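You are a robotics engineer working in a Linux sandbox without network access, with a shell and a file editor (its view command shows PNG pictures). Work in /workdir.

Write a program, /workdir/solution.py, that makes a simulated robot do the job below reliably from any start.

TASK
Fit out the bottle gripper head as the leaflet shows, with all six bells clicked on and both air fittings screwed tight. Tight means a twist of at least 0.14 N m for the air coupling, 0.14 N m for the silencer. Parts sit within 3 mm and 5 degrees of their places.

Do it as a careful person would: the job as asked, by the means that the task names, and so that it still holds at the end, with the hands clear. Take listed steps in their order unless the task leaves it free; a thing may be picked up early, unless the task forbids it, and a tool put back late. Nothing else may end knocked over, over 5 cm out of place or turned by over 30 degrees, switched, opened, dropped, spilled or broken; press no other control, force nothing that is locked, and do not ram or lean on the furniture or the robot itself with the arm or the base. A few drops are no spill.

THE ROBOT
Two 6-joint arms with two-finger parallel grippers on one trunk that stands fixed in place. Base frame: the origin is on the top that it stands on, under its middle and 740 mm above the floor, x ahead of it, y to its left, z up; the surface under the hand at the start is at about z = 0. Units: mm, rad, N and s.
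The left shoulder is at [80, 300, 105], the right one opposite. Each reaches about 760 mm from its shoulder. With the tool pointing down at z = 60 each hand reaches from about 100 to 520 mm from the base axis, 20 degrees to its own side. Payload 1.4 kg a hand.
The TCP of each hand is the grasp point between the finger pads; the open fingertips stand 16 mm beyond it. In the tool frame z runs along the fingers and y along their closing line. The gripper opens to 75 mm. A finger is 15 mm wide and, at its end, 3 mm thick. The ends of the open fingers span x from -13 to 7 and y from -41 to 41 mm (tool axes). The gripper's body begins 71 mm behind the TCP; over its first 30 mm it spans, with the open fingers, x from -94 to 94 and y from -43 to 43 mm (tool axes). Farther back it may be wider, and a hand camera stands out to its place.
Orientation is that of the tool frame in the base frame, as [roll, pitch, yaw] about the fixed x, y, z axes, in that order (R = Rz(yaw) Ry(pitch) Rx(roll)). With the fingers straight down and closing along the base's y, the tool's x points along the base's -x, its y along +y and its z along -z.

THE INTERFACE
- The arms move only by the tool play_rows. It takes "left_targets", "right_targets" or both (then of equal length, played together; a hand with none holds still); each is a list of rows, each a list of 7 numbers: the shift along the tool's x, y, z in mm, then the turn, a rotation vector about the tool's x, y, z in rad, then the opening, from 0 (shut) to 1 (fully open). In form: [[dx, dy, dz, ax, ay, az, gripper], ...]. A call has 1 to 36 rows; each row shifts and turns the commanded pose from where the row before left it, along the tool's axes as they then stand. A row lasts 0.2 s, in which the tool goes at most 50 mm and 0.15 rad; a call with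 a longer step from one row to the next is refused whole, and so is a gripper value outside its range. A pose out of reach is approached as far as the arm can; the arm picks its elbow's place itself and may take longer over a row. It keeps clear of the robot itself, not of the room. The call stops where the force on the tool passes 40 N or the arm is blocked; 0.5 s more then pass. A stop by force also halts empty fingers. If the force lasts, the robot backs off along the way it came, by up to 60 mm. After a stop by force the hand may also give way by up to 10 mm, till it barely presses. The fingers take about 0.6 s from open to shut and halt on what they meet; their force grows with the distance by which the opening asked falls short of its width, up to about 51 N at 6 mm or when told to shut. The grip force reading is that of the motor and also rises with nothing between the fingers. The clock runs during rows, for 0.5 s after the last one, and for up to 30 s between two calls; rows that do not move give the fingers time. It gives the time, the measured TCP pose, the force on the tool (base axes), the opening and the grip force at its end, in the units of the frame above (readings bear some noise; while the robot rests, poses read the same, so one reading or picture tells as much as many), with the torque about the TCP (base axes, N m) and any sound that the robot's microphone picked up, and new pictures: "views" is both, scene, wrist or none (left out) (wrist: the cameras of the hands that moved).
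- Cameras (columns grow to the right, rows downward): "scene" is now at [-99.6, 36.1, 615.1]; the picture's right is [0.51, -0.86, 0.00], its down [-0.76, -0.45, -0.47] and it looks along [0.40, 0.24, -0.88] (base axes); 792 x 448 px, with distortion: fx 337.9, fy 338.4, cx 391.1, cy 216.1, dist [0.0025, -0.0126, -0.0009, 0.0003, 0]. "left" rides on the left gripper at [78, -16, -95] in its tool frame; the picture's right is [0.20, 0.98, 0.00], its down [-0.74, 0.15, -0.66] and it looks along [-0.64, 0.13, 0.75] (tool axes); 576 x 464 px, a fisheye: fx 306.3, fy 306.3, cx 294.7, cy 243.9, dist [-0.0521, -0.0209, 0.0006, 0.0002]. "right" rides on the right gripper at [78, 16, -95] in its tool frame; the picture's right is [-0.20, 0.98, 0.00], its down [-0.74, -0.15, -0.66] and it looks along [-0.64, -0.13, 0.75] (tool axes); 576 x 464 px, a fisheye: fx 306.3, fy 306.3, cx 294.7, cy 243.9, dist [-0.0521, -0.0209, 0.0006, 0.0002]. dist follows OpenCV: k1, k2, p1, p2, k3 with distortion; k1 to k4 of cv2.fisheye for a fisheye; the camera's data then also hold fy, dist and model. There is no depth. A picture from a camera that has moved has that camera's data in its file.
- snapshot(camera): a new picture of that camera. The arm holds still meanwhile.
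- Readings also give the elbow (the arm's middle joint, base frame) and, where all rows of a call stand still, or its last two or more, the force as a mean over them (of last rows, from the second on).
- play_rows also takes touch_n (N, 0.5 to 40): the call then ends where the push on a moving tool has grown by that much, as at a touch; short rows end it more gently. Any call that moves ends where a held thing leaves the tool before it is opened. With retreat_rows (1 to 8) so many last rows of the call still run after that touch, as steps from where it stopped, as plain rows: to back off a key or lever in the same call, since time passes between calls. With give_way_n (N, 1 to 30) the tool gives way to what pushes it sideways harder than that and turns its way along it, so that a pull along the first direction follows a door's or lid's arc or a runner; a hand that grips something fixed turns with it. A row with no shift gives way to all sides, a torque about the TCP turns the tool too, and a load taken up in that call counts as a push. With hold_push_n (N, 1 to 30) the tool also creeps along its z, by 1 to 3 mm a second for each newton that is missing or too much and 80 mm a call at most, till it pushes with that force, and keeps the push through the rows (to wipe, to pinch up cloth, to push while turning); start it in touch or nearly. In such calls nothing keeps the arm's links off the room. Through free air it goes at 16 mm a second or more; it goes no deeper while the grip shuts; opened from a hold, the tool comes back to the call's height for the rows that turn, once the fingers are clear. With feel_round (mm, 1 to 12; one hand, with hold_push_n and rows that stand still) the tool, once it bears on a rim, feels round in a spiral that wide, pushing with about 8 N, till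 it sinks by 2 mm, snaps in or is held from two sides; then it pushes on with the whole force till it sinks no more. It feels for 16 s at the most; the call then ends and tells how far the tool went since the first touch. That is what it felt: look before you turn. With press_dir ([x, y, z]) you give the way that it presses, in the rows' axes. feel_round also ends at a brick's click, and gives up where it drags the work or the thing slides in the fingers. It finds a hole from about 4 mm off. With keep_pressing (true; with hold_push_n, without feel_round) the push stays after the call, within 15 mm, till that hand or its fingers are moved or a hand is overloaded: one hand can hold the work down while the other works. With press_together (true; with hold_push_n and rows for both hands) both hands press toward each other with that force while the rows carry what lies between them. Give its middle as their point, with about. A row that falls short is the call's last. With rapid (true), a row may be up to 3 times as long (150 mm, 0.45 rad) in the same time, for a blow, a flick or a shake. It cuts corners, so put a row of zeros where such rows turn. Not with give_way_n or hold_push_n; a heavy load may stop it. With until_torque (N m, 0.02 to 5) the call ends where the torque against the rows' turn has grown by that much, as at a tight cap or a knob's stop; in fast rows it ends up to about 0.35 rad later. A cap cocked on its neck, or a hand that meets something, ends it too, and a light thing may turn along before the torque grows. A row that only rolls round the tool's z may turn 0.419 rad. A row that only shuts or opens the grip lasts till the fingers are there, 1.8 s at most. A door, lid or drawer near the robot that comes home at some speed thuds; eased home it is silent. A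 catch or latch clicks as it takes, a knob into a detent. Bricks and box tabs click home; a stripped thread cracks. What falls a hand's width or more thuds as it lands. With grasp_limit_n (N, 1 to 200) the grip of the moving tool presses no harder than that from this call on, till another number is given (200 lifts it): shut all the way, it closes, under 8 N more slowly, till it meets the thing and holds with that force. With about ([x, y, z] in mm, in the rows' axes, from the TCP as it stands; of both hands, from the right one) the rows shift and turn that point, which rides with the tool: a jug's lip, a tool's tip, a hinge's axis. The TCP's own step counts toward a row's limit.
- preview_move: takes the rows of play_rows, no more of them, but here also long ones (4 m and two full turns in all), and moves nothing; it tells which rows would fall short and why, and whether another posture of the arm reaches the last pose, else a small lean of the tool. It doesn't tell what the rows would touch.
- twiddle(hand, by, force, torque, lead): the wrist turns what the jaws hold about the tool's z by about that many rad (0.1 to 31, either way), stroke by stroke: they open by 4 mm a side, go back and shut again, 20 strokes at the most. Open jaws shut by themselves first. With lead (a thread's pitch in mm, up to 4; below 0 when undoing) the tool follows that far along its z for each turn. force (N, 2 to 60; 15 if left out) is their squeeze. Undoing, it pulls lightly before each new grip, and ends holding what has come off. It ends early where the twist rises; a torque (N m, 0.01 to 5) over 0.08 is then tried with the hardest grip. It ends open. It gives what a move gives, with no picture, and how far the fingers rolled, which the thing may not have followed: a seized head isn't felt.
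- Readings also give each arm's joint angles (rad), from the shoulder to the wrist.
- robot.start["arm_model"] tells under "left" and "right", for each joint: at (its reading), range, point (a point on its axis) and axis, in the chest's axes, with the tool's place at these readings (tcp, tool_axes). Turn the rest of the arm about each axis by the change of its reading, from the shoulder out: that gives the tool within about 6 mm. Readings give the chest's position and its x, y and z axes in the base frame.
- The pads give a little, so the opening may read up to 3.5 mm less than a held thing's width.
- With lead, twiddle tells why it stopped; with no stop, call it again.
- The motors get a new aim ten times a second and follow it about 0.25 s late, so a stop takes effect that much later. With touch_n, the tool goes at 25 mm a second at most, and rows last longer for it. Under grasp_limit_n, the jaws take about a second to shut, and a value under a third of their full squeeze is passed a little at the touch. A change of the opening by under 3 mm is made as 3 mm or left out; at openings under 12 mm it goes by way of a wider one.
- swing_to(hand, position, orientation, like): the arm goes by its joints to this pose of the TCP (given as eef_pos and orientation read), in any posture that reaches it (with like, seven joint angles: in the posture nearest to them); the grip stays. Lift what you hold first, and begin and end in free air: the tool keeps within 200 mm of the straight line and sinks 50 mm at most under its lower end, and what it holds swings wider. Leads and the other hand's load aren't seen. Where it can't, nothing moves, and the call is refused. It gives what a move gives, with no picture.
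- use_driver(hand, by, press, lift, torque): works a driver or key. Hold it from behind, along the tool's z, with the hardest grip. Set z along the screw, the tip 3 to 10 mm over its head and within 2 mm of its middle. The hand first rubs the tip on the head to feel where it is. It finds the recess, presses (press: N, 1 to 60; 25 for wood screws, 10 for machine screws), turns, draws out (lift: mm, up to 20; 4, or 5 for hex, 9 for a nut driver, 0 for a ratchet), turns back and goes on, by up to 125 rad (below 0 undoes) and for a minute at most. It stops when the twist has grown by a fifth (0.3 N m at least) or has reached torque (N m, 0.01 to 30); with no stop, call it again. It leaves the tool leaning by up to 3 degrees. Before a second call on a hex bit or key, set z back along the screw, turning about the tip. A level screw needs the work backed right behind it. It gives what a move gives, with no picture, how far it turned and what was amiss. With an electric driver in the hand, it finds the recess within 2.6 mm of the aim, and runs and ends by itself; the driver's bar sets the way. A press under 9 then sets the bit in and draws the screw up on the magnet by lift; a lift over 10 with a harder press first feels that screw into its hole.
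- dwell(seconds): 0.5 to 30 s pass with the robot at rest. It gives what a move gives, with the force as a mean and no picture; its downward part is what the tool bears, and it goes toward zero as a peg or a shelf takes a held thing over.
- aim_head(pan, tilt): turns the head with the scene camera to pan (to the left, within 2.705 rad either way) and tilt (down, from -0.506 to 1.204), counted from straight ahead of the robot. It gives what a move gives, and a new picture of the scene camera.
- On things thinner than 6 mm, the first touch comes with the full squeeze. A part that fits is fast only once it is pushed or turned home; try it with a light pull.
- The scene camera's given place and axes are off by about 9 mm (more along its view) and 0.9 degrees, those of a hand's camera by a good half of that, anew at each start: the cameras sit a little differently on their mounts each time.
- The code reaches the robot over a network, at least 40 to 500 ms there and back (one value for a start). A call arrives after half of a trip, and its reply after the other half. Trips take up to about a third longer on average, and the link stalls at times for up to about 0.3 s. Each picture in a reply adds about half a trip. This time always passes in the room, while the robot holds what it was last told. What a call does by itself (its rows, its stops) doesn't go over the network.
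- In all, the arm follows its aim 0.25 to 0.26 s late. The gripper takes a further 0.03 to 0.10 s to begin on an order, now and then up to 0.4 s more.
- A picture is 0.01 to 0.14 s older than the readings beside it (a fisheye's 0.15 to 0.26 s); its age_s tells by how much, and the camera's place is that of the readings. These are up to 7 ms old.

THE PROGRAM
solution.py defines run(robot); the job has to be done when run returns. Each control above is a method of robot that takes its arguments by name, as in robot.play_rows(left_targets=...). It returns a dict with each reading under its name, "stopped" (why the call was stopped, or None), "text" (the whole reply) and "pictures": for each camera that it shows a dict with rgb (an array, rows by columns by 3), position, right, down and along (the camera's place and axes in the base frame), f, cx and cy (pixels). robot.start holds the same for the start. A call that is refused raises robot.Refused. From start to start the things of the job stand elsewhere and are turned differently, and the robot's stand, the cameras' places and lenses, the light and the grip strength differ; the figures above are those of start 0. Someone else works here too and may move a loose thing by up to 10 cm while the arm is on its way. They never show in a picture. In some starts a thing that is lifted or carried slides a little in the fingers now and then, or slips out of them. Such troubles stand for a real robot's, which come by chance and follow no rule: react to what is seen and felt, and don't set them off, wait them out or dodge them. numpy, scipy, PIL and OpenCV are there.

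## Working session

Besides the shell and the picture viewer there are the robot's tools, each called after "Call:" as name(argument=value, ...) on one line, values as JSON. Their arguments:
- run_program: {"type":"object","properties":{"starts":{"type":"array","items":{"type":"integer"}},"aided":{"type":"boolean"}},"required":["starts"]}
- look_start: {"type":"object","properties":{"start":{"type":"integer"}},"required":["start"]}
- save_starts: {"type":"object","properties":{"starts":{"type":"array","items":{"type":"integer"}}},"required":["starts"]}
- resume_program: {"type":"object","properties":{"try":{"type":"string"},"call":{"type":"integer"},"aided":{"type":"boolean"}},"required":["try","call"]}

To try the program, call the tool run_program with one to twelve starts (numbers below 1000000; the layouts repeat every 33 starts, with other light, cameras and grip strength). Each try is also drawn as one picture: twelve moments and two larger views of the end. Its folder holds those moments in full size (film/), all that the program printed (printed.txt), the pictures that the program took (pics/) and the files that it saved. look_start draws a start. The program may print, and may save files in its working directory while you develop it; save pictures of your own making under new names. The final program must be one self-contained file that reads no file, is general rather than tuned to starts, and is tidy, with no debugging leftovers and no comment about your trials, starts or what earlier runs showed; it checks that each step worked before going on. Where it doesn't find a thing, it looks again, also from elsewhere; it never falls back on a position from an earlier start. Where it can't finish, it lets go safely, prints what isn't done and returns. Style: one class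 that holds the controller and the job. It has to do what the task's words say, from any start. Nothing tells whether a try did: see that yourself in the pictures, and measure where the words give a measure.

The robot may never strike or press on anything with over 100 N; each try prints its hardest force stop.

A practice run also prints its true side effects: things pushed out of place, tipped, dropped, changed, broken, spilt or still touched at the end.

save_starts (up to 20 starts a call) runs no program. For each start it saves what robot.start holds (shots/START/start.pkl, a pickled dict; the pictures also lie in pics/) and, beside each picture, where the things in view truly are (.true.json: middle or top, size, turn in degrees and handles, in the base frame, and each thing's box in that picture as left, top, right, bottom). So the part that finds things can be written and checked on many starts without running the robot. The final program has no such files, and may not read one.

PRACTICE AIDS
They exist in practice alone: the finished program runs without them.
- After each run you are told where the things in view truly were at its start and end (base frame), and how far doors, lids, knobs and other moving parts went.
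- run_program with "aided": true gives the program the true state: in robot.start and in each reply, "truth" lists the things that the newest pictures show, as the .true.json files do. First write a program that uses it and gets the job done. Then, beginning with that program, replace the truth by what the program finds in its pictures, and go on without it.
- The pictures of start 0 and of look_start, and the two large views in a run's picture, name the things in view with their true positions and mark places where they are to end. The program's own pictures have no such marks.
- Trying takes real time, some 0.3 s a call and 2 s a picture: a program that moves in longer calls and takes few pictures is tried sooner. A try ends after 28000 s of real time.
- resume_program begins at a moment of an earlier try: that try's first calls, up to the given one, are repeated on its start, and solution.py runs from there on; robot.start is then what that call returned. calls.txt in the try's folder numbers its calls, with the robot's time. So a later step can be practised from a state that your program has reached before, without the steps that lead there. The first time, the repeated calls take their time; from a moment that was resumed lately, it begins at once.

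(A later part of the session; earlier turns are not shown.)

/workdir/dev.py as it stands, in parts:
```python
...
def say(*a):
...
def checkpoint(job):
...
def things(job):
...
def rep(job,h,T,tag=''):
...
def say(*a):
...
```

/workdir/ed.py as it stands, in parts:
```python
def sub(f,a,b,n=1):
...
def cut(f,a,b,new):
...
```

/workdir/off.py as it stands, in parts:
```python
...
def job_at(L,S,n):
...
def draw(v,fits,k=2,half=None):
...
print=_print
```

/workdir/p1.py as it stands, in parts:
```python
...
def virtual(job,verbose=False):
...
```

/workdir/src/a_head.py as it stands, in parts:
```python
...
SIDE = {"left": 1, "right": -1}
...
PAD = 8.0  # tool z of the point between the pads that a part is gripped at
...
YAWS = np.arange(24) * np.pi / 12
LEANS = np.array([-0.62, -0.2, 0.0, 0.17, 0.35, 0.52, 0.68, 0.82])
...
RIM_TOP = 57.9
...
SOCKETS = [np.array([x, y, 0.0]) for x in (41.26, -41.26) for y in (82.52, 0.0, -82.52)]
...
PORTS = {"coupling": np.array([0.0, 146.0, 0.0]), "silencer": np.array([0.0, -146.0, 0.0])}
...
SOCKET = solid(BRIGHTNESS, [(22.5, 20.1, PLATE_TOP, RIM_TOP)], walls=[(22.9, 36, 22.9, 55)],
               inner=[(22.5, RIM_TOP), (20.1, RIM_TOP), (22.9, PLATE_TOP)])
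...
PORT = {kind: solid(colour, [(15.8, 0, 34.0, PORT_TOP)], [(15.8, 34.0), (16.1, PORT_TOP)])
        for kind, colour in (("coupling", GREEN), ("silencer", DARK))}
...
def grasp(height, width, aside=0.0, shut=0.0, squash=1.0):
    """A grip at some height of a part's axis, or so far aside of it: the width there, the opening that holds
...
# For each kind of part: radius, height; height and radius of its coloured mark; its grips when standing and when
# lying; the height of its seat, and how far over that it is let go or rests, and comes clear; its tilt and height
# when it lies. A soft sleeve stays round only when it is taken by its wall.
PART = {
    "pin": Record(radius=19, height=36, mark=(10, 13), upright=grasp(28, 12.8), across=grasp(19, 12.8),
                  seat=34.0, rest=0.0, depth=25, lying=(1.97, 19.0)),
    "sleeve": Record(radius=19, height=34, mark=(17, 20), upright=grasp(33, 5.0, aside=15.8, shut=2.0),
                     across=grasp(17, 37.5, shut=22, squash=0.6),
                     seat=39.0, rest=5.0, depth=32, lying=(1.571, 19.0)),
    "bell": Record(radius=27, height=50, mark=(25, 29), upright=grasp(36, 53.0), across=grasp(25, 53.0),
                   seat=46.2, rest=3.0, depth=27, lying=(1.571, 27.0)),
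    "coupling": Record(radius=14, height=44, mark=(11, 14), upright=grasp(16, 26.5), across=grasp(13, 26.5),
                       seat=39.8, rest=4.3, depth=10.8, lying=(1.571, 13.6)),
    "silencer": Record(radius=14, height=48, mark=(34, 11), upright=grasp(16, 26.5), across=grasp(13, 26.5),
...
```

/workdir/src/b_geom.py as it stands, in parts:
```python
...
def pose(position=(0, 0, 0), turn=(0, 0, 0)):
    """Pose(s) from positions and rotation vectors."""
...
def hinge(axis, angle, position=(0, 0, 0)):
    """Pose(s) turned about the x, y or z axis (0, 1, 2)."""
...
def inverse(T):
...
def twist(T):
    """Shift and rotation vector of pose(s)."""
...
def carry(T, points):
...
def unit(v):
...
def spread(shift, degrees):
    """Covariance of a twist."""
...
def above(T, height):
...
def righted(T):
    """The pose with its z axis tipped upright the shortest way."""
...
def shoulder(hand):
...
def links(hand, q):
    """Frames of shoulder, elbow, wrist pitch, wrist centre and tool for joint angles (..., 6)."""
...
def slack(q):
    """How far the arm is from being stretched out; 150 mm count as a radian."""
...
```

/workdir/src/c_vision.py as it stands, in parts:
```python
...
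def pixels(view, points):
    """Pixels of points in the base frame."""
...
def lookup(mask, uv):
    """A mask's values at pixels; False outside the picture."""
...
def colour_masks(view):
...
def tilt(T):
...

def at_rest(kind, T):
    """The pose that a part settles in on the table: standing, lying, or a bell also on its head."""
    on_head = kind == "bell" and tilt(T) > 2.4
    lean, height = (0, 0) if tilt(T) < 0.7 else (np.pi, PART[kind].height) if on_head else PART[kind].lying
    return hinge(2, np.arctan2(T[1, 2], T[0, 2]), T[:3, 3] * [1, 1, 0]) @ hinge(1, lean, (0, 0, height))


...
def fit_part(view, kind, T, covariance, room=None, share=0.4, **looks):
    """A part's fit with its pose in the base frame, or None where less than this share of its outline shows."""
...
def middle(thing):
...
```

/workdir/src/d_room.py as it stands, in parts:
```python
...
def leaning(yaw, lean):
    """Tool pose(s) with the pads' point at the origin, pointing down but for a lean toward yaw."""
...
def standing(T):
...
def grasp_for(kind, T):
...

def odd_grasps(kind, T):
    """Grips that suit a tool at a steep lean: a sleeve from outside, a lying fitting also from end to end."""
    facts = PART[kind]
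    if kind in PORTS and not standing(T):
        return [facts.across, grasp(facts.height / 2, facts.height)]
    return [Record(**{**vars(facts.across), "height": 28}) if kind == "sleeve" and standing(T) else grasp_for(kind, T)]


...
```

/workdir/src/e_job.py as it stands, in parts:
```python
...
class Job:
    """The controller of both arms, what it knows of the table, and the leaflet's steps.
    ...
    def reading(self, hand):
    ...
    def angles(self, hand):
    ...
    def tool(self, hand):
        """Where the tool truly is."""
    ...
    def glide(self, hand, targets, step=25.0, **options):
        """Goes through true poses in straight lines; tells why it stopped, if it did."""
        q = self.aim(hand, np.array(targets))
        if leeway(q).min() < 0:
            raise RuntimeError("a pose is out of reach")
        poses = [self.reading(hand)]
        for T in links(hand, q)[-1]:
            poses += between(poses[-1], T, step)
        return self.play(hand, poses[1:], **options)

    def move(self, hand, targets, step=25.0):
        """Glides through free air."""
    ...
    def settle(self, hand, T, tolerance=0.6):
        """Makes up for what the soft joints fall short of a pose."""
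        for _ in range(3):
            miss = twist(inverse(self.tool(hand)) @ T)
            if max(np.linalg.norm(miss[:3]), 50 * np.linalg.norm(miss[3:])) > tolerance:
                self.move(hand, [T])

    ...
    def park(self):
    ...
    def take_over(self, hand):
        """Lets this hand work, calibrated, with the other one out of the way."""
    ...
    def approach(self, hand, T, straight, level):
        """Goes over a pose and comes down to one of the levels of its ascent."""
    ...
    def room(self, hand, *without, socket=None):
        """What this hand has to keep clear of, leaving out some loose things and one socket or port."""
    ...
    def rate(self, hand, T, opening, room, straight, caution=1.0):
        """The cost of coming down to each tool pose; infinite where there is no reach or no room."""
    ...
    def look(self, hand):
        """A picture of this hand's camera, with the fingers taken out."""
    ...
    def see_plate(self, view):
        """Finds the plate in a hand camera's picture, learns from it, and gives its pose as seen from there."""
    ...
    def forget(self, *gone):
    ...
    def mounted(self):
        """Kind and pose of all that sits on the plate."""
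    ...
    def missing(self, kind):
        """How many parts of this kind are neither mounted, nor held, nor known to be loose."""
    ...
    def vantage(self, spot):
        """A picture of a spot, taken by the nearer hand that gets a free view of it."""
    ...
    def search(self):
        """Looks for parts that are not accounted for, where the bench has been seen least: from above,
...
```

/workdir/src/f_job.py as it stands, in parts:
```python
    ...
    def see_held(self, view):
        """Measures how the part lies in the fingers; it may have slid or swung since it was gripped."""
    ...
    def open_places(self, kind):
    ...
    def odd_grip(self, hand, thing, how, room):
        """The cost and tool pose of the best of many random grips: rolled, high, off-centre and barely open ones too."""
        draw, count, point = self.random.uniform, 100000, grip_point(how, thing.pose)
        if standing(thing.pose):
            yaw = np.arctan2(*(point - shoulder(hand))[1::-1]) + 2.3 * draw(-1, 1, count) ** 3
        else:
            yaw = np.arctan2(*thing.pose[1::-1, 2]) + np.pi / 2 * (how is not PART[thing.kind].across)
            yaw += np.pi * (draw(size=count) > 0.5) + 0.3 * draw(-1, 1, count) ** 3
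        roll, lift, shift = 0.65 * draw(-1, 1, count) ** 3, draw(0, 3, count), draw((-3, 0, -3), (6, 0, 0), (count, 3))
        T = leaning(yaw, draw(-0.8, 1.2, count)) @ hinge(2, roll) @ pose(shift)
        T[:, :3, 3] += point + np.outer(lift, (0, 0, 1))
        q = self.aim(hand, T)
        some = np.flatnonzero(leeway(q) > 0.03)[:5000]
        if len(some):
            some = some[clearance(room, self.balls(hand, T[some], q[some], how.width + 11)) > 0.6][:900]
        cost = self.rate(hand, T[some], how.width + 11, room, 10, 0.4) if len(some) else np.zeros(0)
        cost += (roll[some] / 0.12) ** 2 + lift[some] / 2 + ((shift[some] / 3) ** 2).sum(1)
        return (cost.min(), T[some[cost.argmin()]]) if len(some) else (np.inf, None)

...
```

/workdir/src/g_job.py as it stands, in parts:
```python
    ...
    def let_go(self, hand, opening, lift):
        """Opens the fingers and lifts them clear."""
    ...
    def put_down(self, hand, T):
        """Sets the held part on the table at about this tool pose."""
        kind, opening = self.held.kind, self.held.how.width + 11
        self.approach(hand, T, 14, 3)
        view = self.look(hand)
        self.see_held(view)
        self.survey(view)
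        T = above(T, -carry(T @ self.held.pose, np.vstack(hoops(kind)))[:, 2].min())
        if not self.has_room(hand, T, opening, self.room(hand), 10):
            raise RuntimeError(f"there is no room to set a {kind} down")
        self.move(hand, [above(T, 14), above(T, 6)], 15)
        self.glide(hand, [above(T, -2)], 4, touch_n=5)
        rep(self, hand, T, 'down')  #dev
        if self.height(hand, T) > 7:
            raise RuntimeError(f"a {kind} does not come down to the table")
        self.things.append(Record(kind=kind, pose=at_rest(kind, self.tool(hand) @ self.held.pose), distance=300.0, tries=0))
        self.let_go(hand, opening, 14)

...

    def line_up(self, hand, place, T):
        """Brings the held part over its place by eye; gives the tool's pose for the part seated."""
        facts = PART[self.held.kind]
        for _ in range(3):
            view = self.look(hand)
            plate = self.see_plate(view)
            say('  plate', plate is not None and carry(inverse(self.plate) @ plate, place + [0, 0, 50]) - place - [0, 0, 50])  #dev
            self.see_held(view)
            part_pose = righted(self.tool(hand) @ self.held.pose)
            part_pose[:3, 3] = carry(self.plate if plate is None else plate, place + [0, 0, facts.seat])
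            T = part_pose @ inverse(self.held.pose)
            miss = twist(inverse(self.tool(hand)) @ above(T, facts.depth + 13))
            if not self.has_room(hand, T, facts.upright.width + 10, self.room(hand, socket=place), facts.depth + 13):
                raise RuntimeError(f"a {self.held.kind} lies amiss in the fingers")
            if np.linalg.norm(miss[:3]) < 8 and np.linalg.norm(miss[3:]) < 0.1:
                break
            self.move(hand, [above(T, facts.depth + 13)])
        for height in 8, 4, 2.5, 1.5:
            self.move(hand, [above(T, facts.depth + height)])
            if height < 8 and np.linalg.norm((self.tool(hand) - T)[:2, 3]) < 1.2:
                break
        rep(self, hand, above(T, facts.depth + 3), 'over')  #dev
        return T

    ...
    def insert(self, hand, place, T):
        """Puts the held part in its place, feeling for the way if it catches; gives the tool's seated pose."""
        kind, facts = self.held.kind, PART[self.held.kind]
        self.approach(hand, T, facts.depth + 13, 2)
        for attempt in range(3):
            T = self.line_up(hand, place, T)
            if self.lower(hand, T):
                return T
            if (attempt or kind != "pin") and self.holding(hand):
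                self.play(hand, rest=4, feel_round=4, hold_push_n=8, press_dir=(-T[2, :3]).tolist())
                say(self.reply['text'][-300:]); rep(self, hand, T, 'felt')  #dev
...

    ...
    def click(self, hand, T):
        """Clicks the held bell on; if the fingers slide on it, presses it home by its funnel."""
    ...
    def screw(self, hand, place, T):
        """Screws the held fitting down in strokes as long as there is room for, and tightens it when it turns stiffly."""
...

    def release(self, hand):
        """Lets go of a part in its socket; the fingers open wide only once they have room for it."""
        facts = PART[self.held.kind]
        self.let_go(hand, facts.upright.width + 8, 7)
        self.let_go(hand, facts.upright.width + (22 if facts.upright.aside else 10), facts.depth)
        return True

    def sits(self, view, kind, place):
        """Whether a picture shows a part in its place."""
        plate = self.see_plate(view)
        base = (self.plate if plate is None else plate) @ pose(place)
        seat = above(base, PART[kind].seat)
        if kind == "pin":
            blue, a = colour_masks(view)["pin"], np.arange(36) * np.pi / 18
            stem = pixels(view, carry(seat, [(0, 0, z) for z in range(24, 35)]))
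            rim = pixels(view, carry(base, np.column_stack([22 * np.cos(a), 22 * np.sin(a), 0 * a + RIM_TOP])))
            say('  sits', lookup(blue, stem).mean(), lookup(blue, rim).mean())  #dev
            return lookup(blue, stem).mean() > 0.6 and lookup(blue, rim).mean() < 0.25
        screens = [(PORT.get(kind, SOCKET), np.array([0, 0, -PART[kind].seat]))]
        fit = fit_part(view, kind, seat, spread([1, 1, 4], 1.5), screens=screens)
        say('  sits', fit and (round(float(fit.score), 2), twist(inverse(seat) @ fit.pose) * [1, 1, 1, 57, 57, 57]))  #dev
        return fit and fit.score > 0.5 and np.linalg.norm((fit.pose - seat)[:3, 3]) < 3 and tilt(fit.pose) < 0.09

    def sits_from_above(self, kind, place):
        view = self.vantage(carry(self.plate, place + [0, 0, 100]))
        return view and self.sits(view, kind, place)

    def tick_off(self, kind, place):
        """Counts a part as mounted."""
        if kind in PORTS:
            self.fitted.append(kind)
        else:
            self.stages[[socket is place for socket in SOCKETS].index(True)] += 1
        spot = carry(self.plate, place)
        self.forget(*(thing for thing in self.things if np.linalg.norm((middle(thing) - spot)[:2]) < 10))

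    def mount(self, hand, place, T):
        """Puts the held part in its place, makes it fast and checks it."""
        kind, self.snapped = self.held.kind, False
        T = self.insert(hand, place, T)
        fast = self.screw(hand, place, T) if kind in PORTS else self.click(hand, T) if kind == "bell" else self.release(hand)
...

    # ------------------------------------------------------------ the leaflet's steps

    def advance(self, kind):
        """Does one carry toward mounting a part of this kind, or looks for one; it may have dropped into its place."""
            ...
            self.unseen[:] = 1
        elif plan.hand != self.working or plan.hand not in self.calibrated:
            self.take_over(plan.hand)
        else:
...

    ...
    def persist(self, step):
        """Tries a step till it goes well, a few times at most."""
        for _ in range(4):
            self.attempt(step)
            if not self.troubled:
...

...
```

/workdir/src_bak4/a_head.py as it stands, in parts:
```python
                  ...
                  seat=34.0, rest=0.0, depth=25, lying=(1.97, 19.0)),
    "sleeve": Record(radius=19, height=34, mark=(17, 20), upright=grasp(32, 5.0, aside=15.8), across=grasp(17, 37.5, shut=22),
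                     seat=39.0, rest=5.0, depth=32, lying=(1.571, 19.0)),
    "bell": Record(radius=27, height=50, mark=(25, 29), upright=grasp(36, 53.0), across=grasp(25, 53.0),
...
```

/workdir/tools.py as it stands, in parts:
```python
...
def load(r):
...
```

```bash
cd /workdir; for f in runs/01[6-9]_*/say.txt runs/02*/say.txt; do awk -v f=$f '/ cost /{k=$2; l=$0} / grip /{ if (k=="sleeve" && $3>14) print f, l, "|", $0}' $f; done | cut -c6-220; python3 p1.py 0 1 2 3 4 5 6 7 8 9 10 11 2>&1 | cut -c1-330
```

```text
016_start0/say.txt [167] sleeve left cost -8.0 [281. -50.  -1.] 0 -> [ 41.26 -82.52   0.  ] lean 9 t 320.4 | [174]   grip 28.2 2.7 [1.05 0.42 1.29]
016_start0/say.txt [186] sleeve left cost -7.4 [168. 146.  -2.] 0 -> [41.26  0.    0.  ] lean 9 t 346.9 | [193]   grip 26.9 3.6 [0.23 0.77 0.82]
016_start0/say.txt [207] sleeve left cost -7.4 [425. 246.  -1.] 0 -> [41.26 82.52  0.  ] lean 9 t 390.3 | [214]   grip 28.5 0.1 [-0.41  0.36  0.39]
016_start0/say.txt [219] sleeve right cost -10.1 [518. -54.  -2.] 0 -> [-41.26 -82.52   0.  ] lean 29 t 410.3 | [227]   grip 28.2 3.0 [-0.29  0.5   1.14]
016_start0/say.txt [242] sleeve left cost -6.5 [ 244. -135.   -1.] 0 -> [41.26 82.52  0.  ] lean 20 t 450.6 | [248]   grip 28.3 3.3 [-1.11  0.52 -0.19]
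016_start0/say.txt [289] sleeve left cost -7.4 [228.  -8.   0.] 0 -> [41.26 82.52  0.  ] lean 9 t 565.6 | [296]   grip 28.3 2.6 [0.34 0.07 0.42]
016_start0/say.txt [318] sleeve left cost -7.4 [254. -11.   0.] 0 -> [41.26 82.52  0.  ] lean 9 t 619.7 | [326]   grip 28.3 3.1 [-0.56 -0.14 -0.14]
016_start0/say.txt [365] sleeve left cost -7.4 [229.  -9.   0.] 0 -> [41.26 82.52  0.  ] lean 9 t 728.2 | [372]   grip 28.0 2.1 [0.19 1.2  1.2 ]
016_start0/say.txt [388] sleeve left cost -7.4 [253.  -8.   0.] 0 -> [41.26 82.52  0.  ] lean 9 t 755.0 | [395]   grip 28.0 2.6 [-0.08 -0.04  0.15]
016_start0/say.txt [409] sleeve left cost -1.4 [425. 245.  -0.] 0 -> [-41.26   0.     0.  ] lean 9 t 798.4 | [416]   grip 28.5 3.0 [0.36 0.47 0.09]
016_start0/say.txt [430] sleeve right cost 0.1 [ 316. -233.   -0.] 0 -> [203. -35.  35.] lean 9 t 830.3 | [436]   grip 26.6 3.9 [ 0.12 -0.71  0.54]
016_start0/say.txt [447] sleeve left cost -5.3 [203. -35.   0.] 0 -> [-41.26  82.52   0.  ] lean 9 t 860.6 | [453]   grip 28.5 2.8 [0.29 0.   0.09]
016_start3/say.txt [130] sleeve right cost -10.1 [ 284. -464.    0.] 0 -> [41.26 82.52  0.  ] lean 20 t 225.6 | [137]   grip 26.9 4.2 [ 0.53 -0.21  0.86]
016_start3/say.txt [152] sleeve right cost -9.7 [ 514. -252.    1.] 0 -> [-41.26  82.52   0.  ] lean 9 t 275.4 | [160]   grip 26.9 3.3 [-1.97 -0.39 -0.75]
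016_start3/say.txt [182] sleeve right cost -9.7 [ 344. -348.    0.] 0 -> [-41.26  82.52   0.  ] lean 9 t 336.0 | [190]   grip 28.1 3.2 [-0.65  0.09 -0.2 ]
016_start3/say.txt [203] sleeve right cost -9.5 [ 301. -513.   -0.] 0 -> [41.26  0.    0.  ] lean 9 t 366.2 | [210]   grip 26.9 3.7 [-0.99  0.19  0.4 ]
016_start3/say.txt [224] sleeve right cost -8.2 [ 116. -151.    1.] 0 -> [ 41.26 -82.52   0.  ] lean 9 t 414.5 | [231]   grip 28.5 3.4 [-0.43 -0.86  0.32]
016_start3/say.txt [245] sleeve right cost -7.9 [408. -78.   1.] 0 -> [-41.26   0.     0.  ] lean 9 t 461.1 | [252]   grip 28.1 3.1 [ 0.38 -1.18  0.6 ]
016_start3/say.txt [265] sleeve right cost -6.2 [ 160. -367.    0.] 0 -> [-41.26 -82.52   0.  ] lean 0 t 503.6 | [272]   grip 28.1 3.0 [-1.25 -0.13 -0.08]
016_start3/say.txt [283] sleeve right cost -6.6 [ 400. -313.   -0.] 0 -> [-41.26 -82.52   0.  ] lean 9 t 532.5 | [290]   grip 28.1 3.3 [ 0.03 -0.4   0.84]
016_start4/say.txt [147] sleeve right cost -9.9 [ 266. -460.    1.] 0 -> [41.26 82.52  0.  ] lean 20 t 284.8 | [153]   grip 28.1 2.9 [-0.01 -0.96  0.39]
016_start4/say.txt [165] sleeve right cost -9.6 [ 386. -546.    1.] 0 -> [-41.26  82.52   0.  ] lean 9 t 313.8 | [172]   grip 28.4 2.6 [-0.03  0.27  0.64]
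016_start4/say.txt [215] sleeve right cost -9.6 [ 243. -589.    0.] 0 -> [-41.26  82.52   0.  ] lean 9 t 438.1 | [222]   grip 28.4 2.9 [-0.46  0.06  0.64]
016_start4/say.txt [234] sleeve right cost -9.3 [ 142. -456.    2.] 0 -> [41.26  0.    0.  ] lean 9 t 467.4 | [241]   grip 28.4 2.4 [-0.52 -0.72  0.5 ]
016_start4/say.txt [256] sleeve right cost -7.3 [483. -98.   0.] 0 -> [ 41.26 -82.52   0.  ] lean 9 t 519.6 | [264]   grip 27.0 4.4 [-1.18 -0.18 -0.12]
016_start4/say.txt [305] sleeve right cost -8.1 [ 242. -589.    0.] 0 -> [ 41.26 -82.52   0.  ] lean 9 t 637.8 | [312]   grip 28.1 2.8 [ 0.75 -0.52  1.01]
016_start4/say.txt [325] sleeve right cost -7.0 [ 130. -235.   -0.] 0 -> [-41.26   0.     0.  ] lean 0 t 666.4 | [332]   grip 28.1 2.9 [0.21 0.52 0.96]
016_start4/say.txt [344] sleeve right cost -5.1 [ 513. -547.   -1.] 0 -> [-41.26 -82.52   0.  ] lean 20 t 695.6 | [351]   grip 28.4 2.2 [-0.54 -0.13 -0.01]
016_start6/say.txt [189] sleeve right cost -10.5 [ 546. -310.   -1.] 0 -> [41.26  0.    0.  ] lean 20 t 401.6 | [197]   grip 28.2 3.0 [-0.52 -0.79  1.06]
016_start6/say.txt [210] sleeve right cost -10.4 [490. -77.   0.] 0 -> [-41.26  82.52   0.  ] lean 20 t 434.7 | [218]   grip 28.2 3.0 [0.76 0.13 0.83]
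016_start6/say.txt [233] sleeve right cost -10.1 [ 468. -431.   -0.] 0 -> [41.26 82.52  0.  ] lean 29 t 468.4 | [240]   grip 26.5 3.6 [ 0.61 -0.87  0.48]
016_start6/say.txt [252] sleeve right cost -10.1 [ 365. -397.    0.] 0 -> [-41.26   0.     0.  ] lean 9 t 501.4 | [259]   grip 28.6 2.4 [-0.21 -0.66 -0.17]
016_start6/say.txt [284] sleeve right cost -10.1 [ 447. -259.    0.] 0 -> [-41.26   0.     0.  ] lean 9 t 552.2 | [291]   grip 26.4 3.3 [ 0.33 -0.86  1.31]
016_start6/say.txt [314] sleeve right cost -10.1 [ 370. -433.    0.] 0 -> [-41.26   0.     0.  ] lean 9 t 615.0 | [321]   grip 28.1 3.1 [-0.6  -0.24  2.52]
016_start6/say.txt [332] sleeve right cost -10.1 [ 447. -258.    0.] 0 -> [-41.26   0.     0.  ] lean 9 t 641.1 | [340]   grip 28.1 2.4 [-0.75  0.49 -0.76]
016_start6/say.txt [351] sleeve right cost -10.1 [ 445. -259.    0.] 0 -> [-41.26   0.     0.  ] lean 9 t 668.6 | [358]   grip 26.5 4.9 [-0.25  1.04 -1.21]
016_start6/say.txt [370] sleeve right cost -7.9 [ 578. -200.    1.] 0 -> [ 41.26 -82.52   0.  ] lean 20 t 697.0 | [377]   grip 28.4 2.9 [-1.77  0.34  0.68]
016_start6/say.txt [393] sleeve right cost -8.4 [128. -33.  -1.] 0 -> [-41.26 -82.52   0.  ] lean 9 t 739.3 | [400]   grip 28.1 2.7 [ 0.23 -0.2   1.29]
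016_start8/say.txt [167] sleeve left cost -8.0 [470. 140.   1.] 0 -> [ 41.26 -82.52   0.  ] lean 9 t 314.0 | [174]   grip 28.2 2.6 [-0.71  0.07  1.04]
016_start8/say.txt [189] sleeve left cost -7.4 [368. -30.  -0.] 0 -> [41.26  0.    0.  ] lean 9 t 357.7 | [197]   grip 28.2 3.2 [-1.73  0.61 -1.63]
016_start8/say.txt [238] sleeve left cost -7.4 [244. 616.   0.] 0 -> [41.26  0.    0.  ] lean 9 t 467.4 | [245]   grip 28.6 4.4 [ 1.09 -0.37  1.43]
016_start8/say.txt [256] sleeve left cost -7.4 [243. 590.   0.] 0 -> [41.26  0.    0.  ] lean 9 t 490.0 | [263]   grip 28.6 4.2 [ 0.38 -0.6   1.32]
016_start8/say.txt [295] sleeve left cost -7.3 [287.  28.   0.] 0 -> [41.26 82.52  0.  ] lean 9 t 577.8 | [302]   grip 28.2 2.6 [ 0.58 -0.04  0.36]
018_start21/say.txt [291] sleeve right cost 19.5 [ 725. -421.    1.] 0 -> [ 410. -429.   32.] lean 54 t 488.4 | [298]   grip 23.2 6.8 [-1.16  0.22 -0.22]
018_start22/say.txt [249] sleeve right cost 12.8 [ 733. -344.   -1.] 0 -> [ 429. -371.   32.] lean 52 t 376.2 | [256]   grip 23.0 7.3 [-1.04  0.91  1.11]
018_start22/say.txt [284] sleeve right cost 11.4 [ 715. -448.   -1.] 0 -> [ 430. -371.   32.] lean 50 t 424.6 | [291]   grip 21.8 10.2 [-1.29 -0.13  0.53]
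018_start22/say.txt [319] sleeve right cost 39.4 [ 776. -282.   -0.] 0 -> [ 429. -370.   34.] lean 60 t 471.7 | [329]   grip 23.0 8.8 [-3.16  1.36 -0.3 ]
021_start11/say.txt [326] sleeve left cost 2.8 [341.  -1.  42.] 7 -> [389. 315.  41.] lean 8 t 614.2 | [332]   grip 36.7 58.5 [-1.02 -0.18 -1.52]
021_start11/say.txt [338] sleeve left cost 2.2 [343.  -0.  43.] 5 -> [389. 315.  39.] lean 6 t 639.2 | [344]   grip 36.5 58.6 [0.19 0.58 0.47]
021_start11/say.txt [350] sleeve left cost 4.1 [342.  -0.  40.] 1 -> [389. 314.  40.] lean 5 t 662.3 | [356]   grip 35.9 58.8 [0.15 0.27 0.29]
021_start11/say.txt [367] sleeve right cost 5.2 [341.  -2.  39.] 0 -> [ 415. -311.   40.] lean 6 t 719.9 | [373]   grip 36.3 59.7 [-0.52  0.45  0.68]
021_start11/say.txt [379] sleeve right cost 4.1 [342.  -2.  40.] 0 -> [ 415. -311.   40.] lean 9 t 744.2 | [385]   grip 36.3 58.7 [ 0.77 -0.53  0.49]
021_start15/say.txt [483] sleeve left cost 50.5 [272.  57.  50.] 21 -> [ 54. 660.  24.] lean 20 t 782.4 | [490]   grip 42.7 59.2 [0.93 0.9  0.84]
021_start27/say.txt [334] sleeve right cost 3.1 [ 271. -277.   42.] 7 -> [ 346. -506.   41.] lean 1 t 580.1 | [341]   grip 37.0 52.9 [-0.11  0.95  0.03]
021_start27/say.txt [347] sleeve right cost 2.6 [ 266. -277.   43.] 5 -> [ 346. -505.   39.] lean 1 t 604.1 | [353]   grip 37.2 52.6 [-1.    0.67  0.63]
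021_start27/say.txt [359] sleeve right cost 2.3 [ 266. -276.   43.] 5 -> [ 345. -505.   40.] lean 4 t 628.0 | [365]   grip 36.2 52.9 [-0.42 -0.3   0.11]
021_start27/say.txt [371] sleeve right cost 2.3 [ 266. -277.   43.] 5 -> [ 346. -505.   39.] lean 0 t 651.6 | [377]   grip 37.2 52.8 [1.26 0.28 1.1 ]
021_start27/say.txt [383] sleeve right cost 2.3 [ 266. -276.   43.] 5 -> [ 346. -505.   38.] lean 1 t 675.0 | [389]   grip 37.2 53.4 [0.88 0.04 0.75]
021_start27/say.txt [395] sleeve right cost 2.1 [ 266. -277.   44.] 5 -> [ 347. -506.   39.] lean 0 t 698.2 | [401]   grip 36.7 53.0 [ 0.35 -0.62  0.4 ]
021_start27/say.txt [407] sleeve right cost 2.2 [ 266. -277.   43.] 5 -> [ 347. -506.   39.] lean 0 t 719.7 | [413]   grip 36.7 52.7 [1.37 0.57 1.19]
021_start27/say.txt [419] sleeve right cost 2.2 [ 266. -276.   44.] 6 -> [ 345. -505.   40.] lean 2 t 741.1 | [425]   grip 36.5 52.9 [-0.53 -0.13  0.42]
021_start4/say.txt [336] sleeve right cost 55.3 [ 266. -123.   44.] 27 -> [ 417. -314.   25.] lean 9 t 655.1 | [342]   grip 44.7 50.2 [-0.63 -1.77  0.7 ]
021_start4/say.txt [348] sleeve right cost 2.8 [ 261. -133.   42.] 7 -> [ 392. -437.   41.] lean 0 t 674.1 | [354]   grip 36.8 49.9 [ 0.43 -0.84  0.24]
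021_start4/say.txt [360] sleeve right cost 3.0 [ 258. -136.   42.] 5 -> [ 392. -437.   40.] lean 4 t 696.1 | [366]   grip 37.1 50.1 [ 0.67 -0.28  0.92]
021_start4/say.txt [372] sleeve right cost 2.9 [ 259. -136.   42.] 6 -> [ 392. -437.   39.] lean 5 t 717.8 | [378]   grip 36.5 50.2 [-0.02  0.35  0.6 ]
021_start4/say.txt [384] sleeve right cost 5.5 [ 260. -137.   39.] 0 -> [ 393. -438.   40.] lean 3 t 739.3 | [390]   grip 36.5 50.2 [-0.13  0.39  1.02]
021_start4/say.txt [396] sleeve right cost 5.2 [ 259. -137.   38.] 0 -> [ 391. -438.   40.] lean 3 t 760.7 | [402]   grip 36.5 49.9 [-0.03  0.03  1.03]
021_start4/say.txt [408] sleeve right cost 6.0 [ 260. -137.   38.] 0 -> [ 393. -438.   40.] lean 2 t 783.5 | [414]   grip 36.8 49.8 [0.23 0.2  1.28]
021_start4/say.txt [420] sleeve right cost 5.4 [ 258. -136.   39.] 1 -> [ 391. -438.   40.] lean 1 t 804.8 | [426]   grip 36.8 50.0 [-0.25 -0.27  0.49]
021_start7/say.txt [360] sleeve right cost 38.4 [ 789. -417.    1.] 0 -> [ 417. -439.   34.] lean 60 t 618.5 | [370]   grip 22.4 0.1 [-8.4   4.29 -1.92]
021_start7/say.txt [389] sleeve right cost 2.3 [ 365. -210.   43.] 11 -> [ 388. -443.   42.] lean 3 t 675.0 | [395]   grip 36.9 59.9 [ 0.75  0.55 -0.26]
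021_start7/say.txt [404] sleeve right cost 2.6 [ 360. -213.   42.] 6 -> [ 391. -442.   40.] lean 4 t 702.2 | [411]   grip 36.2 60.1 [-0.84 -0.71  0.25]
021_start7/say.txt [417] sleeve right cost 6.2 [ 360. -212.   38.] 0 -> [ 391. -444.   39.] lean 0 t 722.6 | [423]   grip 35.8 60.2 [-0.96  0.63  0.41]
021_start7/say.txt [439] sleeve right cost 40.3 [ 792. -405.    2.] 0 -> [ 417. -440.   35.] lean 61 t 761.6 | [446]   grip 21.8 0.0 [ 3.05 -0.72 -0.28]
021_start7/say.txt [452] sleeve right cost 7.0 [ 360. -213.   37.] 0 -> [ 390. -443.   40.] lean 0 t 780.7 | [459]   grip 36.4 59.8 [0.5  0.37 0.77]
021_start7/say.txt [468] sleeve right cost 8.3 [ 359. -211.   37.] 0 -> [ 390. -443.   40.] lean 6 t 812.1 | [475]   grip 36.4 60.0 [-0.03 -0.52 -0.52]
Traceback (most recent call last):
  File "/workdir/p1.py", line 30, in <module>
    L,S=load(f'015_start{s}'); job=job_at(L,S,max(L)); print(s,*virtual(job),flush=True)
        ~~~~^^^^^^^^^^^^^^^^^
  File "/workdir/tools.py", line 4, in load
    d=rundir(r); L,S=pickle.load(open(d+'/log.pkl','rb'))
  File "/workdir/tools.py", line 2, in rundir
    def rundir(r): return (glob.glob(f'/workdir/runs/{r}') or glob.glob(f'/workdir/runs/{r}*'))[0]
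                          ~~~~~~~~~~~~~~~~~~~~~~~~~~~~~~~~~~~~~~~~~~~~~~~~~~~~~~~~~~~~~~~~~~~~~^^^
IndexError: list index out of range
```

```bash
cd /workdir; cat > /tmp/k3.py <<'E'
import os; os.chdir('/workdir'); import sys; sys.path.insert(0,'/workdir')
exec(open('off.py').read())
import json
for s in range(33):
    best=None
    for d in sorted(glob.glob(f'runs/0[12][0-9]_start{s}'))[::-1]:
        try: L,S=pickle.load(open(d+'/log.pkl','rb'))
        except Exception: continue
        if not S: continue
        J=pickle.loads(S[min(S)])
        if len(J['things'])>=19: best=d; break
    if not best: print(s,'-'); continue
    r=sorted([(int(min(np.linalg.norm((t.pose[:3,3]-shoulder(h))[:2]) for h in SIDE)),t.kind[:3]) for t in J['things']])[::-1]
    print(s,best[5:8],len(r),[x for x in r if x[0]>640])
E
python3 /tmp/k3.py
```

```text
0 018 20 []
1 018 20 []
2 018 20 []
3 021 20 []
4 021 20 []
5 018 20 []
6 018 20 []
7 021 20 [(731, 'sle'), (675, 'pin')]
8 018 20 []
9 021 20 []
10 021 20 []
11 021 20 []
12 018 20 []
13 021 20 []
14 021 20 []
15 021 20 []
16 021 20 []
17 021 20 []
18 -
19 018 20 [(649, 'sle')]
20 -
21 018 20 [(678, 'sle')]
22 018 20 [(721, 'pin'), (718, 'sle'), (687, 'pin'), (676, 'sle'), (672, 'sle')]
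23 -
24 -
25 -
26 -
27 021 20 []
28 015 20 []
29 015 20 []
30 -
31 015 20 []
32 015 20 []
```

```bash
cd /workdir; cp -r src src_bak6; cat > /tmp/e.py <<'E'
from ed import *
sub('a_head.py','upright=grasp(33, 5.0, aside=15.8, shut=2.0),\n                     across=grasp(17, 37.5, shut=22, squash=0.6),','upright=grasp(32, 5.0, aside=15.8),\n                     across=grasp(17, 37.5, shut=22, squash=0.6),')
# far grips
sub('d_room.py','''def odd_grasps(kind, T):
    """Grips that suit a tool at a steep lean: a sleeve from outside, a lying fitting also from end to end."""
    facts = PART[kind]
    if kind in PORTS and not standing(T):
        return [facts.across, grasp(facts.height / 2, facts.height)]
    return [Record(**{**vars(facts.across), "height": 28}) if kind == "sleeve" and standing(T) else grasp_for(kind, T)]
''','''def barely_open(how):
    return max(how.width + 11, 23)


def odd_grasps(kind, T):
    """The grips for a cramped or far spot: a lying fitting may also be taken from end to end."""
    length = PART[kind].height
    return [grasp_for(kind, T)] + [grasp(length / 2, length)] * (kind in PORTS and not standing(T))
''')
sub('f_job.py','T = leaning(yaw, draw(-0.8, 1.2, count)) @ hinge(2, roll) @ pose(shift)','T = leaning(yaw, draw(0.1 if how.aside else -0.8, 1.2, count)) @ hinge(2, roll, (0, SIDE[hand] * how.aside, 0)) @ pose(shift)')
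sub('f_job.py','how.width + 11','barely_open(how)',0)
sub('g_job.py','self.held.how.width + 11','barely_open(self.held.how)')
sub('e_job.py','''        poses = [self.reading(hand)]
        for T in links(hand, q)[-1]:
''','''        poses, step = [self.reading(hand)], min(step, 4 + 100 * min(slack(q).min(), slack(self.angles(hand))))
        for T in links(hand, q)[-1]:
''')
sub('e_job.py','"""Goes through true poses in straight lines; tells why it stopped, if it did."""','"""Goes through true poses in straight lines, slowly when the arm is stretched; tells why it stopped, if it did."""')
sub('e_job.py','''        for _ in range(3):
            miss = twist(inverse(self.tool(hand)) @ T)''','''        for _ in range(4):
            miss = twist(inverse(self.tool(hand)) @ T)''')
# line up
cut('g_job.py','    def line_up(','        for height in 8, 4','''    def seating(self, hand, place, plate):
        """The tool's pose for the held part seated: upright and turned as now, or as near to that as there is room for."""
        facts, now = PART[self.held.kind], self.tool(hand) @ self.held.pose
        fix = twist(righted(now) @ inverse(now))[3:]
        T = np.array([hinge(2, yaw) @ pose(turn=unit(fix) * max(tilt(now) - askew, 0)) @ now
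                      for askew in np.linspace(0, facts.askew, 4) for yaw in (0, 0.13, -0.13, 0.26, -0.26)])
        T[:, :3, 3] = carry(plate, place + [0, 0, facts.seat])
        T = T @ inverse(self.held.pose)
        cost = self.rate(hand, T, facts.upright.width + 10, self.room(hand, socket=place), facts.depth + 13, 0.25)
        say('  seating', np.isfinite(cost).argmax(), np.isfinite(cost).sum()) if not np.isfinite(cost[0]) else 0  #dev
        return T[np.isfinite(cost).argmax()] if np.isfinite(cost).any() else None

    def line_up(self, hand, place):
        """Brings the held part over its place by eye; gives the tool's pose for the part seated."""
        facts = PART[self.held.kind]
        for _ in range(3):
            view = self.look(hand)
            plate = self.see_plate(view)
            say('  plate', plate is not None and carry(inverse(self.plate) @ plate, place + [0, 0, 50]) - place - [0, 0, 50])  #dev
            self.see_held(view)
            T = self.seating(hand, place, self.plate if plate is None else plate)
            if T is None:
                self.barred[hand].append(self.angles(hand))
                raise RuntimeError(f"a {self.held.kind} lies amiss in the fingers")
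            miss = twist(inverse(self.tool(hand)) @ above(T, facts.depth + 13))
            if np.linalg.norm(miss[:3]) < 8 and np.linalg.norm(miss[3:]) < 0.1:
                break
            self.move(hand, [above(T, facts.depth + 13)])
''')
sub('g_job.py','T = self.line_up(hand, place, T)','T = self.line_up(hand, place)')
sub('a_head.py','seat=34.0, rest=0.0, depth=25,','seat=34.0, rest=0.0, depth=25, askew=0.12,')
sub('a_head.py','seat=39.0, rest=5.0, depth=32,','seat=39.0, rest=5.0, depth=32, askew=0.04,')
sub('a_head.py','seat=46.2, rest=3.0, depth=27,','seat=46.2, rest=3.0, depth=27, askew=0.03,')
sub('a_head.py','seat=39.8, rest=4.3, depth=10.8,','seat=39.8, rest=4.3, depth=10.8, askew=0.02,',2)
sub('a_head.py','''# lying; the height of its seat, and how far over that it is let go or rests, and comes clear; its tilt and height
# when it lies. A soft sleeve stays round only when it is taken by its wall.''','''# lying; the height of its seat, and how far over that it is let go or rests, and comes clear; how far askew it may
# go in; its tilt and height when it lies. A soft sleeve stays round only when it is taken by its wall.''')
cut('g_job.py','    def release(','    # ------------------------------------------------------------ the leaflet','''    def release(self, hand):
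        """Lets go of a part in its socket; a finger in a sleeve opens wide only once it is well over the pin."""
        facts = PART[self.held.kind]
        self.let_go(hand, facts.upright.width + 8, 15)
        self.let_go(hand, facts.upright.width + 22, facts.depth - 8)
        return True

    def perch(self, view, kind, place):
        """The pose in which a picture shows a part at its place, counted from its seat; None if it is not there."""
        plate = self.see_plate(view)
        base, level = (self.plate if plate is None else plate) @ pose(place), PART[kind].seat
        if kind == "pin":
            blue, a = colour_masks(view)["pin"], np.arange(36) * np.pi / 18
            stem = pixels(view, carry(base, [(0, 0, level + z) for z in range(24, 35)]))
            rim = pixels(view, carry(base, np.column_stack([22 * np.cos(a), 22 * np.sin(a), 0 * a + RIM_TOP])))
            say('  sits', lookup(blue, stem).mean(), lookup(blue, rim).mean())  #dev
            return np.eye(4) if lookup(blue, stem).mean() > 0.6 and lookup(blue, rim).mean() < 0.25 else None
        fits = [fit_part(view, kind, above(base, level + proud), spread([1.2, 1.2, 4], degrees),
                         screens=[(PORT.get(kind, SOCKET), np.array([0, 0, -level - proud]))])
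                for proud, degrees in (((1, 4), (11, 6)) if kind == "sleeve" else ((0, 1.5),))]
        fit = max(filter(None, fits), key=lambda fit: fit.score + 0.04 * (fit is fits[0]), default=None)
        say('  sits', fit and (round(float(fit.score), 2), twist(inverse(above(base, level)) @ fit.pose) * [1, 1, 1, 57, 57, 57]))  #dev
        return inverse(above(base, level)) @ fit.pose if fit and fit.score > 0.5 else None

    def tamp(self, place, perch):
        """Pushes a cocked sleeve home by the highest point of its rim, with the tips of the shut fingers."""
        rim = np.r_[-17.3 * unit(perch[:2, 2]), PART["sleeve"].height]
        seat = self.plate @ pose(place + [0, 0, PART["sleeve"].seat])
        start, end = carry(seat @ perch, rim), carry(seat, rim - [0, 0, 3])
        tips = (leaning(YAWS, LEANS[2:6, None]) @ pose((0, 0, PAD - 15))).reshape(-1, 4, 4)
        costs = {hand: self.rate(hand, pose(end) @ tips, 0, self.room(hand, socket=place), 45, 0.5) for hand in SIDE}
        hand = min(SIDE, key=lambda hand: costs[hand].min() + 20 * (hand != self.working))
        if not np.isfinite(costs[hand].min()):
            raise RuntimeError("a cocked sleeve is out of reach")
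        self.take_over(hand)
        self.opening[hand] = 0
        first, last = pose([start, end]) @ tips[costs[hand].argmin()]
        self.approach(hand, first, 14, 2)
        self.settle(hand, above(first, 4), 1.2)
        self.glide(hand, [first, last], 3, touch_n=12)
        rep(self, hand, last, 'tamp')  #dev
        self.move(hand, [above(self.tool(hand), 12)])
        self.let_go(hand, 27, 25)

    def sits(self, view, kind, place):
        """Whether a picture shows a part in its place, after pushing it home if it is a cocked sleeve."""
        T = self.perch(view, kind, place)
        for _ in range(3):
            if kind == "sleeve" and T is not None and misfit(T) > 0.55:
                self.tamp(place, T)
                T = self.perch(self.look(self.working), kind, place)
        return T is not None and misfit(T) < 0.9

    def sits_from_above(self, kind, place):
        view = self.vantage(carry(self.plate, place + [0, 0, 100]))
        return view and self.sits(view, kind, place)

    def things_at(self, kind, place):
        """The parts of a kind that are taken for loose, but lie in or on a place."""
        spot = carry(self.plate, place)
        return [thing for thing in self.things if thing.kind == kind and np.linalg.norm((middle(thing) - spot)[:2]) < 30]

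    def tick_off(self, kind, place):
        """Counts a part as mounted."""
        if kind in PORTS:
            self.fitted.append(kind)
        else:
            self.stages[[socket is place for socket in SOCKETS].index(True)] += 1
        self.forget(*self.things_at(kind, place))

    def mount(self, hand, place, T):
        """Puts the held part in its place, makes it fast and checks it."""
        kind, self.snapped = self.held.kind, False
        T = self.insert(hand, place, T)
        fast = self.screw(hand, place, T) if kind in PORTS else self.click(hand, T) if kind == "bell" else self.release(hand)
        if not (fast and (self.sits(self.look(hand), kind, place) or self.sits_from_above(kind, place))):
            if not (fast and kind in PORTS):
                raise RuntimeError(f"a {kind} does not sit fast in its place")
            print(f"Not done for sure: the {kind} is tight, but is not seen to sit right.")
        self.tick_off(kind, place)

''')
cut('g_job.py','    def advance(','        elif plan.hand != self.working','''    def dropped_in(self, kind, places):
        """Looks whether pins or sleeves already sit in some open sockets, and counts those that do."""
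        count = len(self.open_places(kind))
        for place in places if kind in ("pin", "sleeve") else ():
            if self.sits_from_above(kind, place):
                self.tick_off(kind, place)
        return len(self.open_places(kind)) < count

    def advance(self, kind):
        """Does one carry toward mounting a part of this kind, or looks for one."""
        self.search()
        checkpoint(self)  #dev
        if self.dropped_in(kind, [place for place in self.open_places(kind) if self.things_at(kind, place)]):
            return
        plan = self.plan(kind)
        if plan is None:
            say(kind, 'no plan, missing', self.missing(kind)); things(self)  #dev
            self.dropped_in(kind, self.open_places(kind))
            self.park()
            self.unseen[:] = 1
            self.barred = {hand: [] for hand in SIDE}
''')
sub('c_vision.py','def at_rest(','''def misfit(T):
    """How much of the allowed 3 mm and 5 degrees a pose, counted from its seat, uses up."""
    return max(np.linalg.norm(T[:3, 3]) / 3, tilt(T) / np.radians(5))


def at_rest(''')
E
PYTHONPATH=. python3 /tmp/e.py; python3 build.py cap=2200 most=8; cat > /tmp/k4.py <<'E'
import os; os.chdir('/workdir'); import sys; sys.path.insert(0,'/workdir')
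exec(open('p1.py').read().split("if __name__")[0])
for r in sys.argv[1:]:
    L,S=load(r); job=job_at(L,S,min(S)); job.working=None; print(r,*virtual(job),flush=True)
E
python3 /tmp/k4.py 021_start7 018_start22 & python3 /tmp/k4.py 018_start21 018_start19; wait
```

```text
018_start21 25 15 2.4 pir[638, -235]>[416, -500] l38 c5; pir[680, -349]>[416, -500] l46 c8; slr[727, -420]>[416, -430] l53 c14
021_start7 28 25 7.1 pir[674, -217]>[337, -461] l46 c9; pir[720, -156]>[407, -425] l51 c14; slr[782, -416]>[390, -443] l62 c44; cor[225, 45]>[419, -466]ly l9 c58; sil[322, 289]>[239, 2]ly l29 c67
018_start19 26 17 4.3 pil[305, 76]>[288, 568] l7 c14; sll[637, 2]>[263, 618] l46 c11; bel[491, 766]>[238, 593] l46 c8; col[389, 433]>[254, -27]ly l0 c59
018_start22 32 26 3.0 pir[658, -282]>[346, -459] l38 c6; pir[771, -181]>[417, -389] l60 c45; pir[709, -74]>[417, -389] l52 c16; slr[496, -465]>[433, -424]ly l20 c59; slr[433, -424]>[348, -420] l38 c10; slr[777, -282]>[417, -389] l58 c30; slr[735, -347]>[417, -389] l51 c12; slr[715, -449]>[435, -371] l53 c13; bel[-104, 16]>[190, -192] l46 c11; sil[299, 178]>[293, 150]ly l0 c59
```

```bash
cd /workdir; cat > x10.py <<'E'

_rng = np.random.default_rng(int(_tm.time() * 1e6) % 2 ** 31)
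_release = Job.release
def _cocking(self, hand):
    if self.held.kind == 'sleeve' and _rng.uniform() < 0.3:
        T = self.tool(hand); c = (T @ self.held.pose)[:3, 3]; a = _rng.uniform(0, 6.28); h = _rng.uniform(2, 9)
        say('  COCKING', a, h)
        try: self.glide(hand, [above(T, h), pose(c + [0, 0, h], (0.1 + h / 60) * np.array([np.cos(a), np.sin(a), 0])) @ pose(-c) @ T], 5)
        except RuntimeError: pass
    return _release(self, hand)
Job.release = _cocking
E
python3 build.py cap=2200 most=8 exp=x10.py
```

```text
(no output)
```

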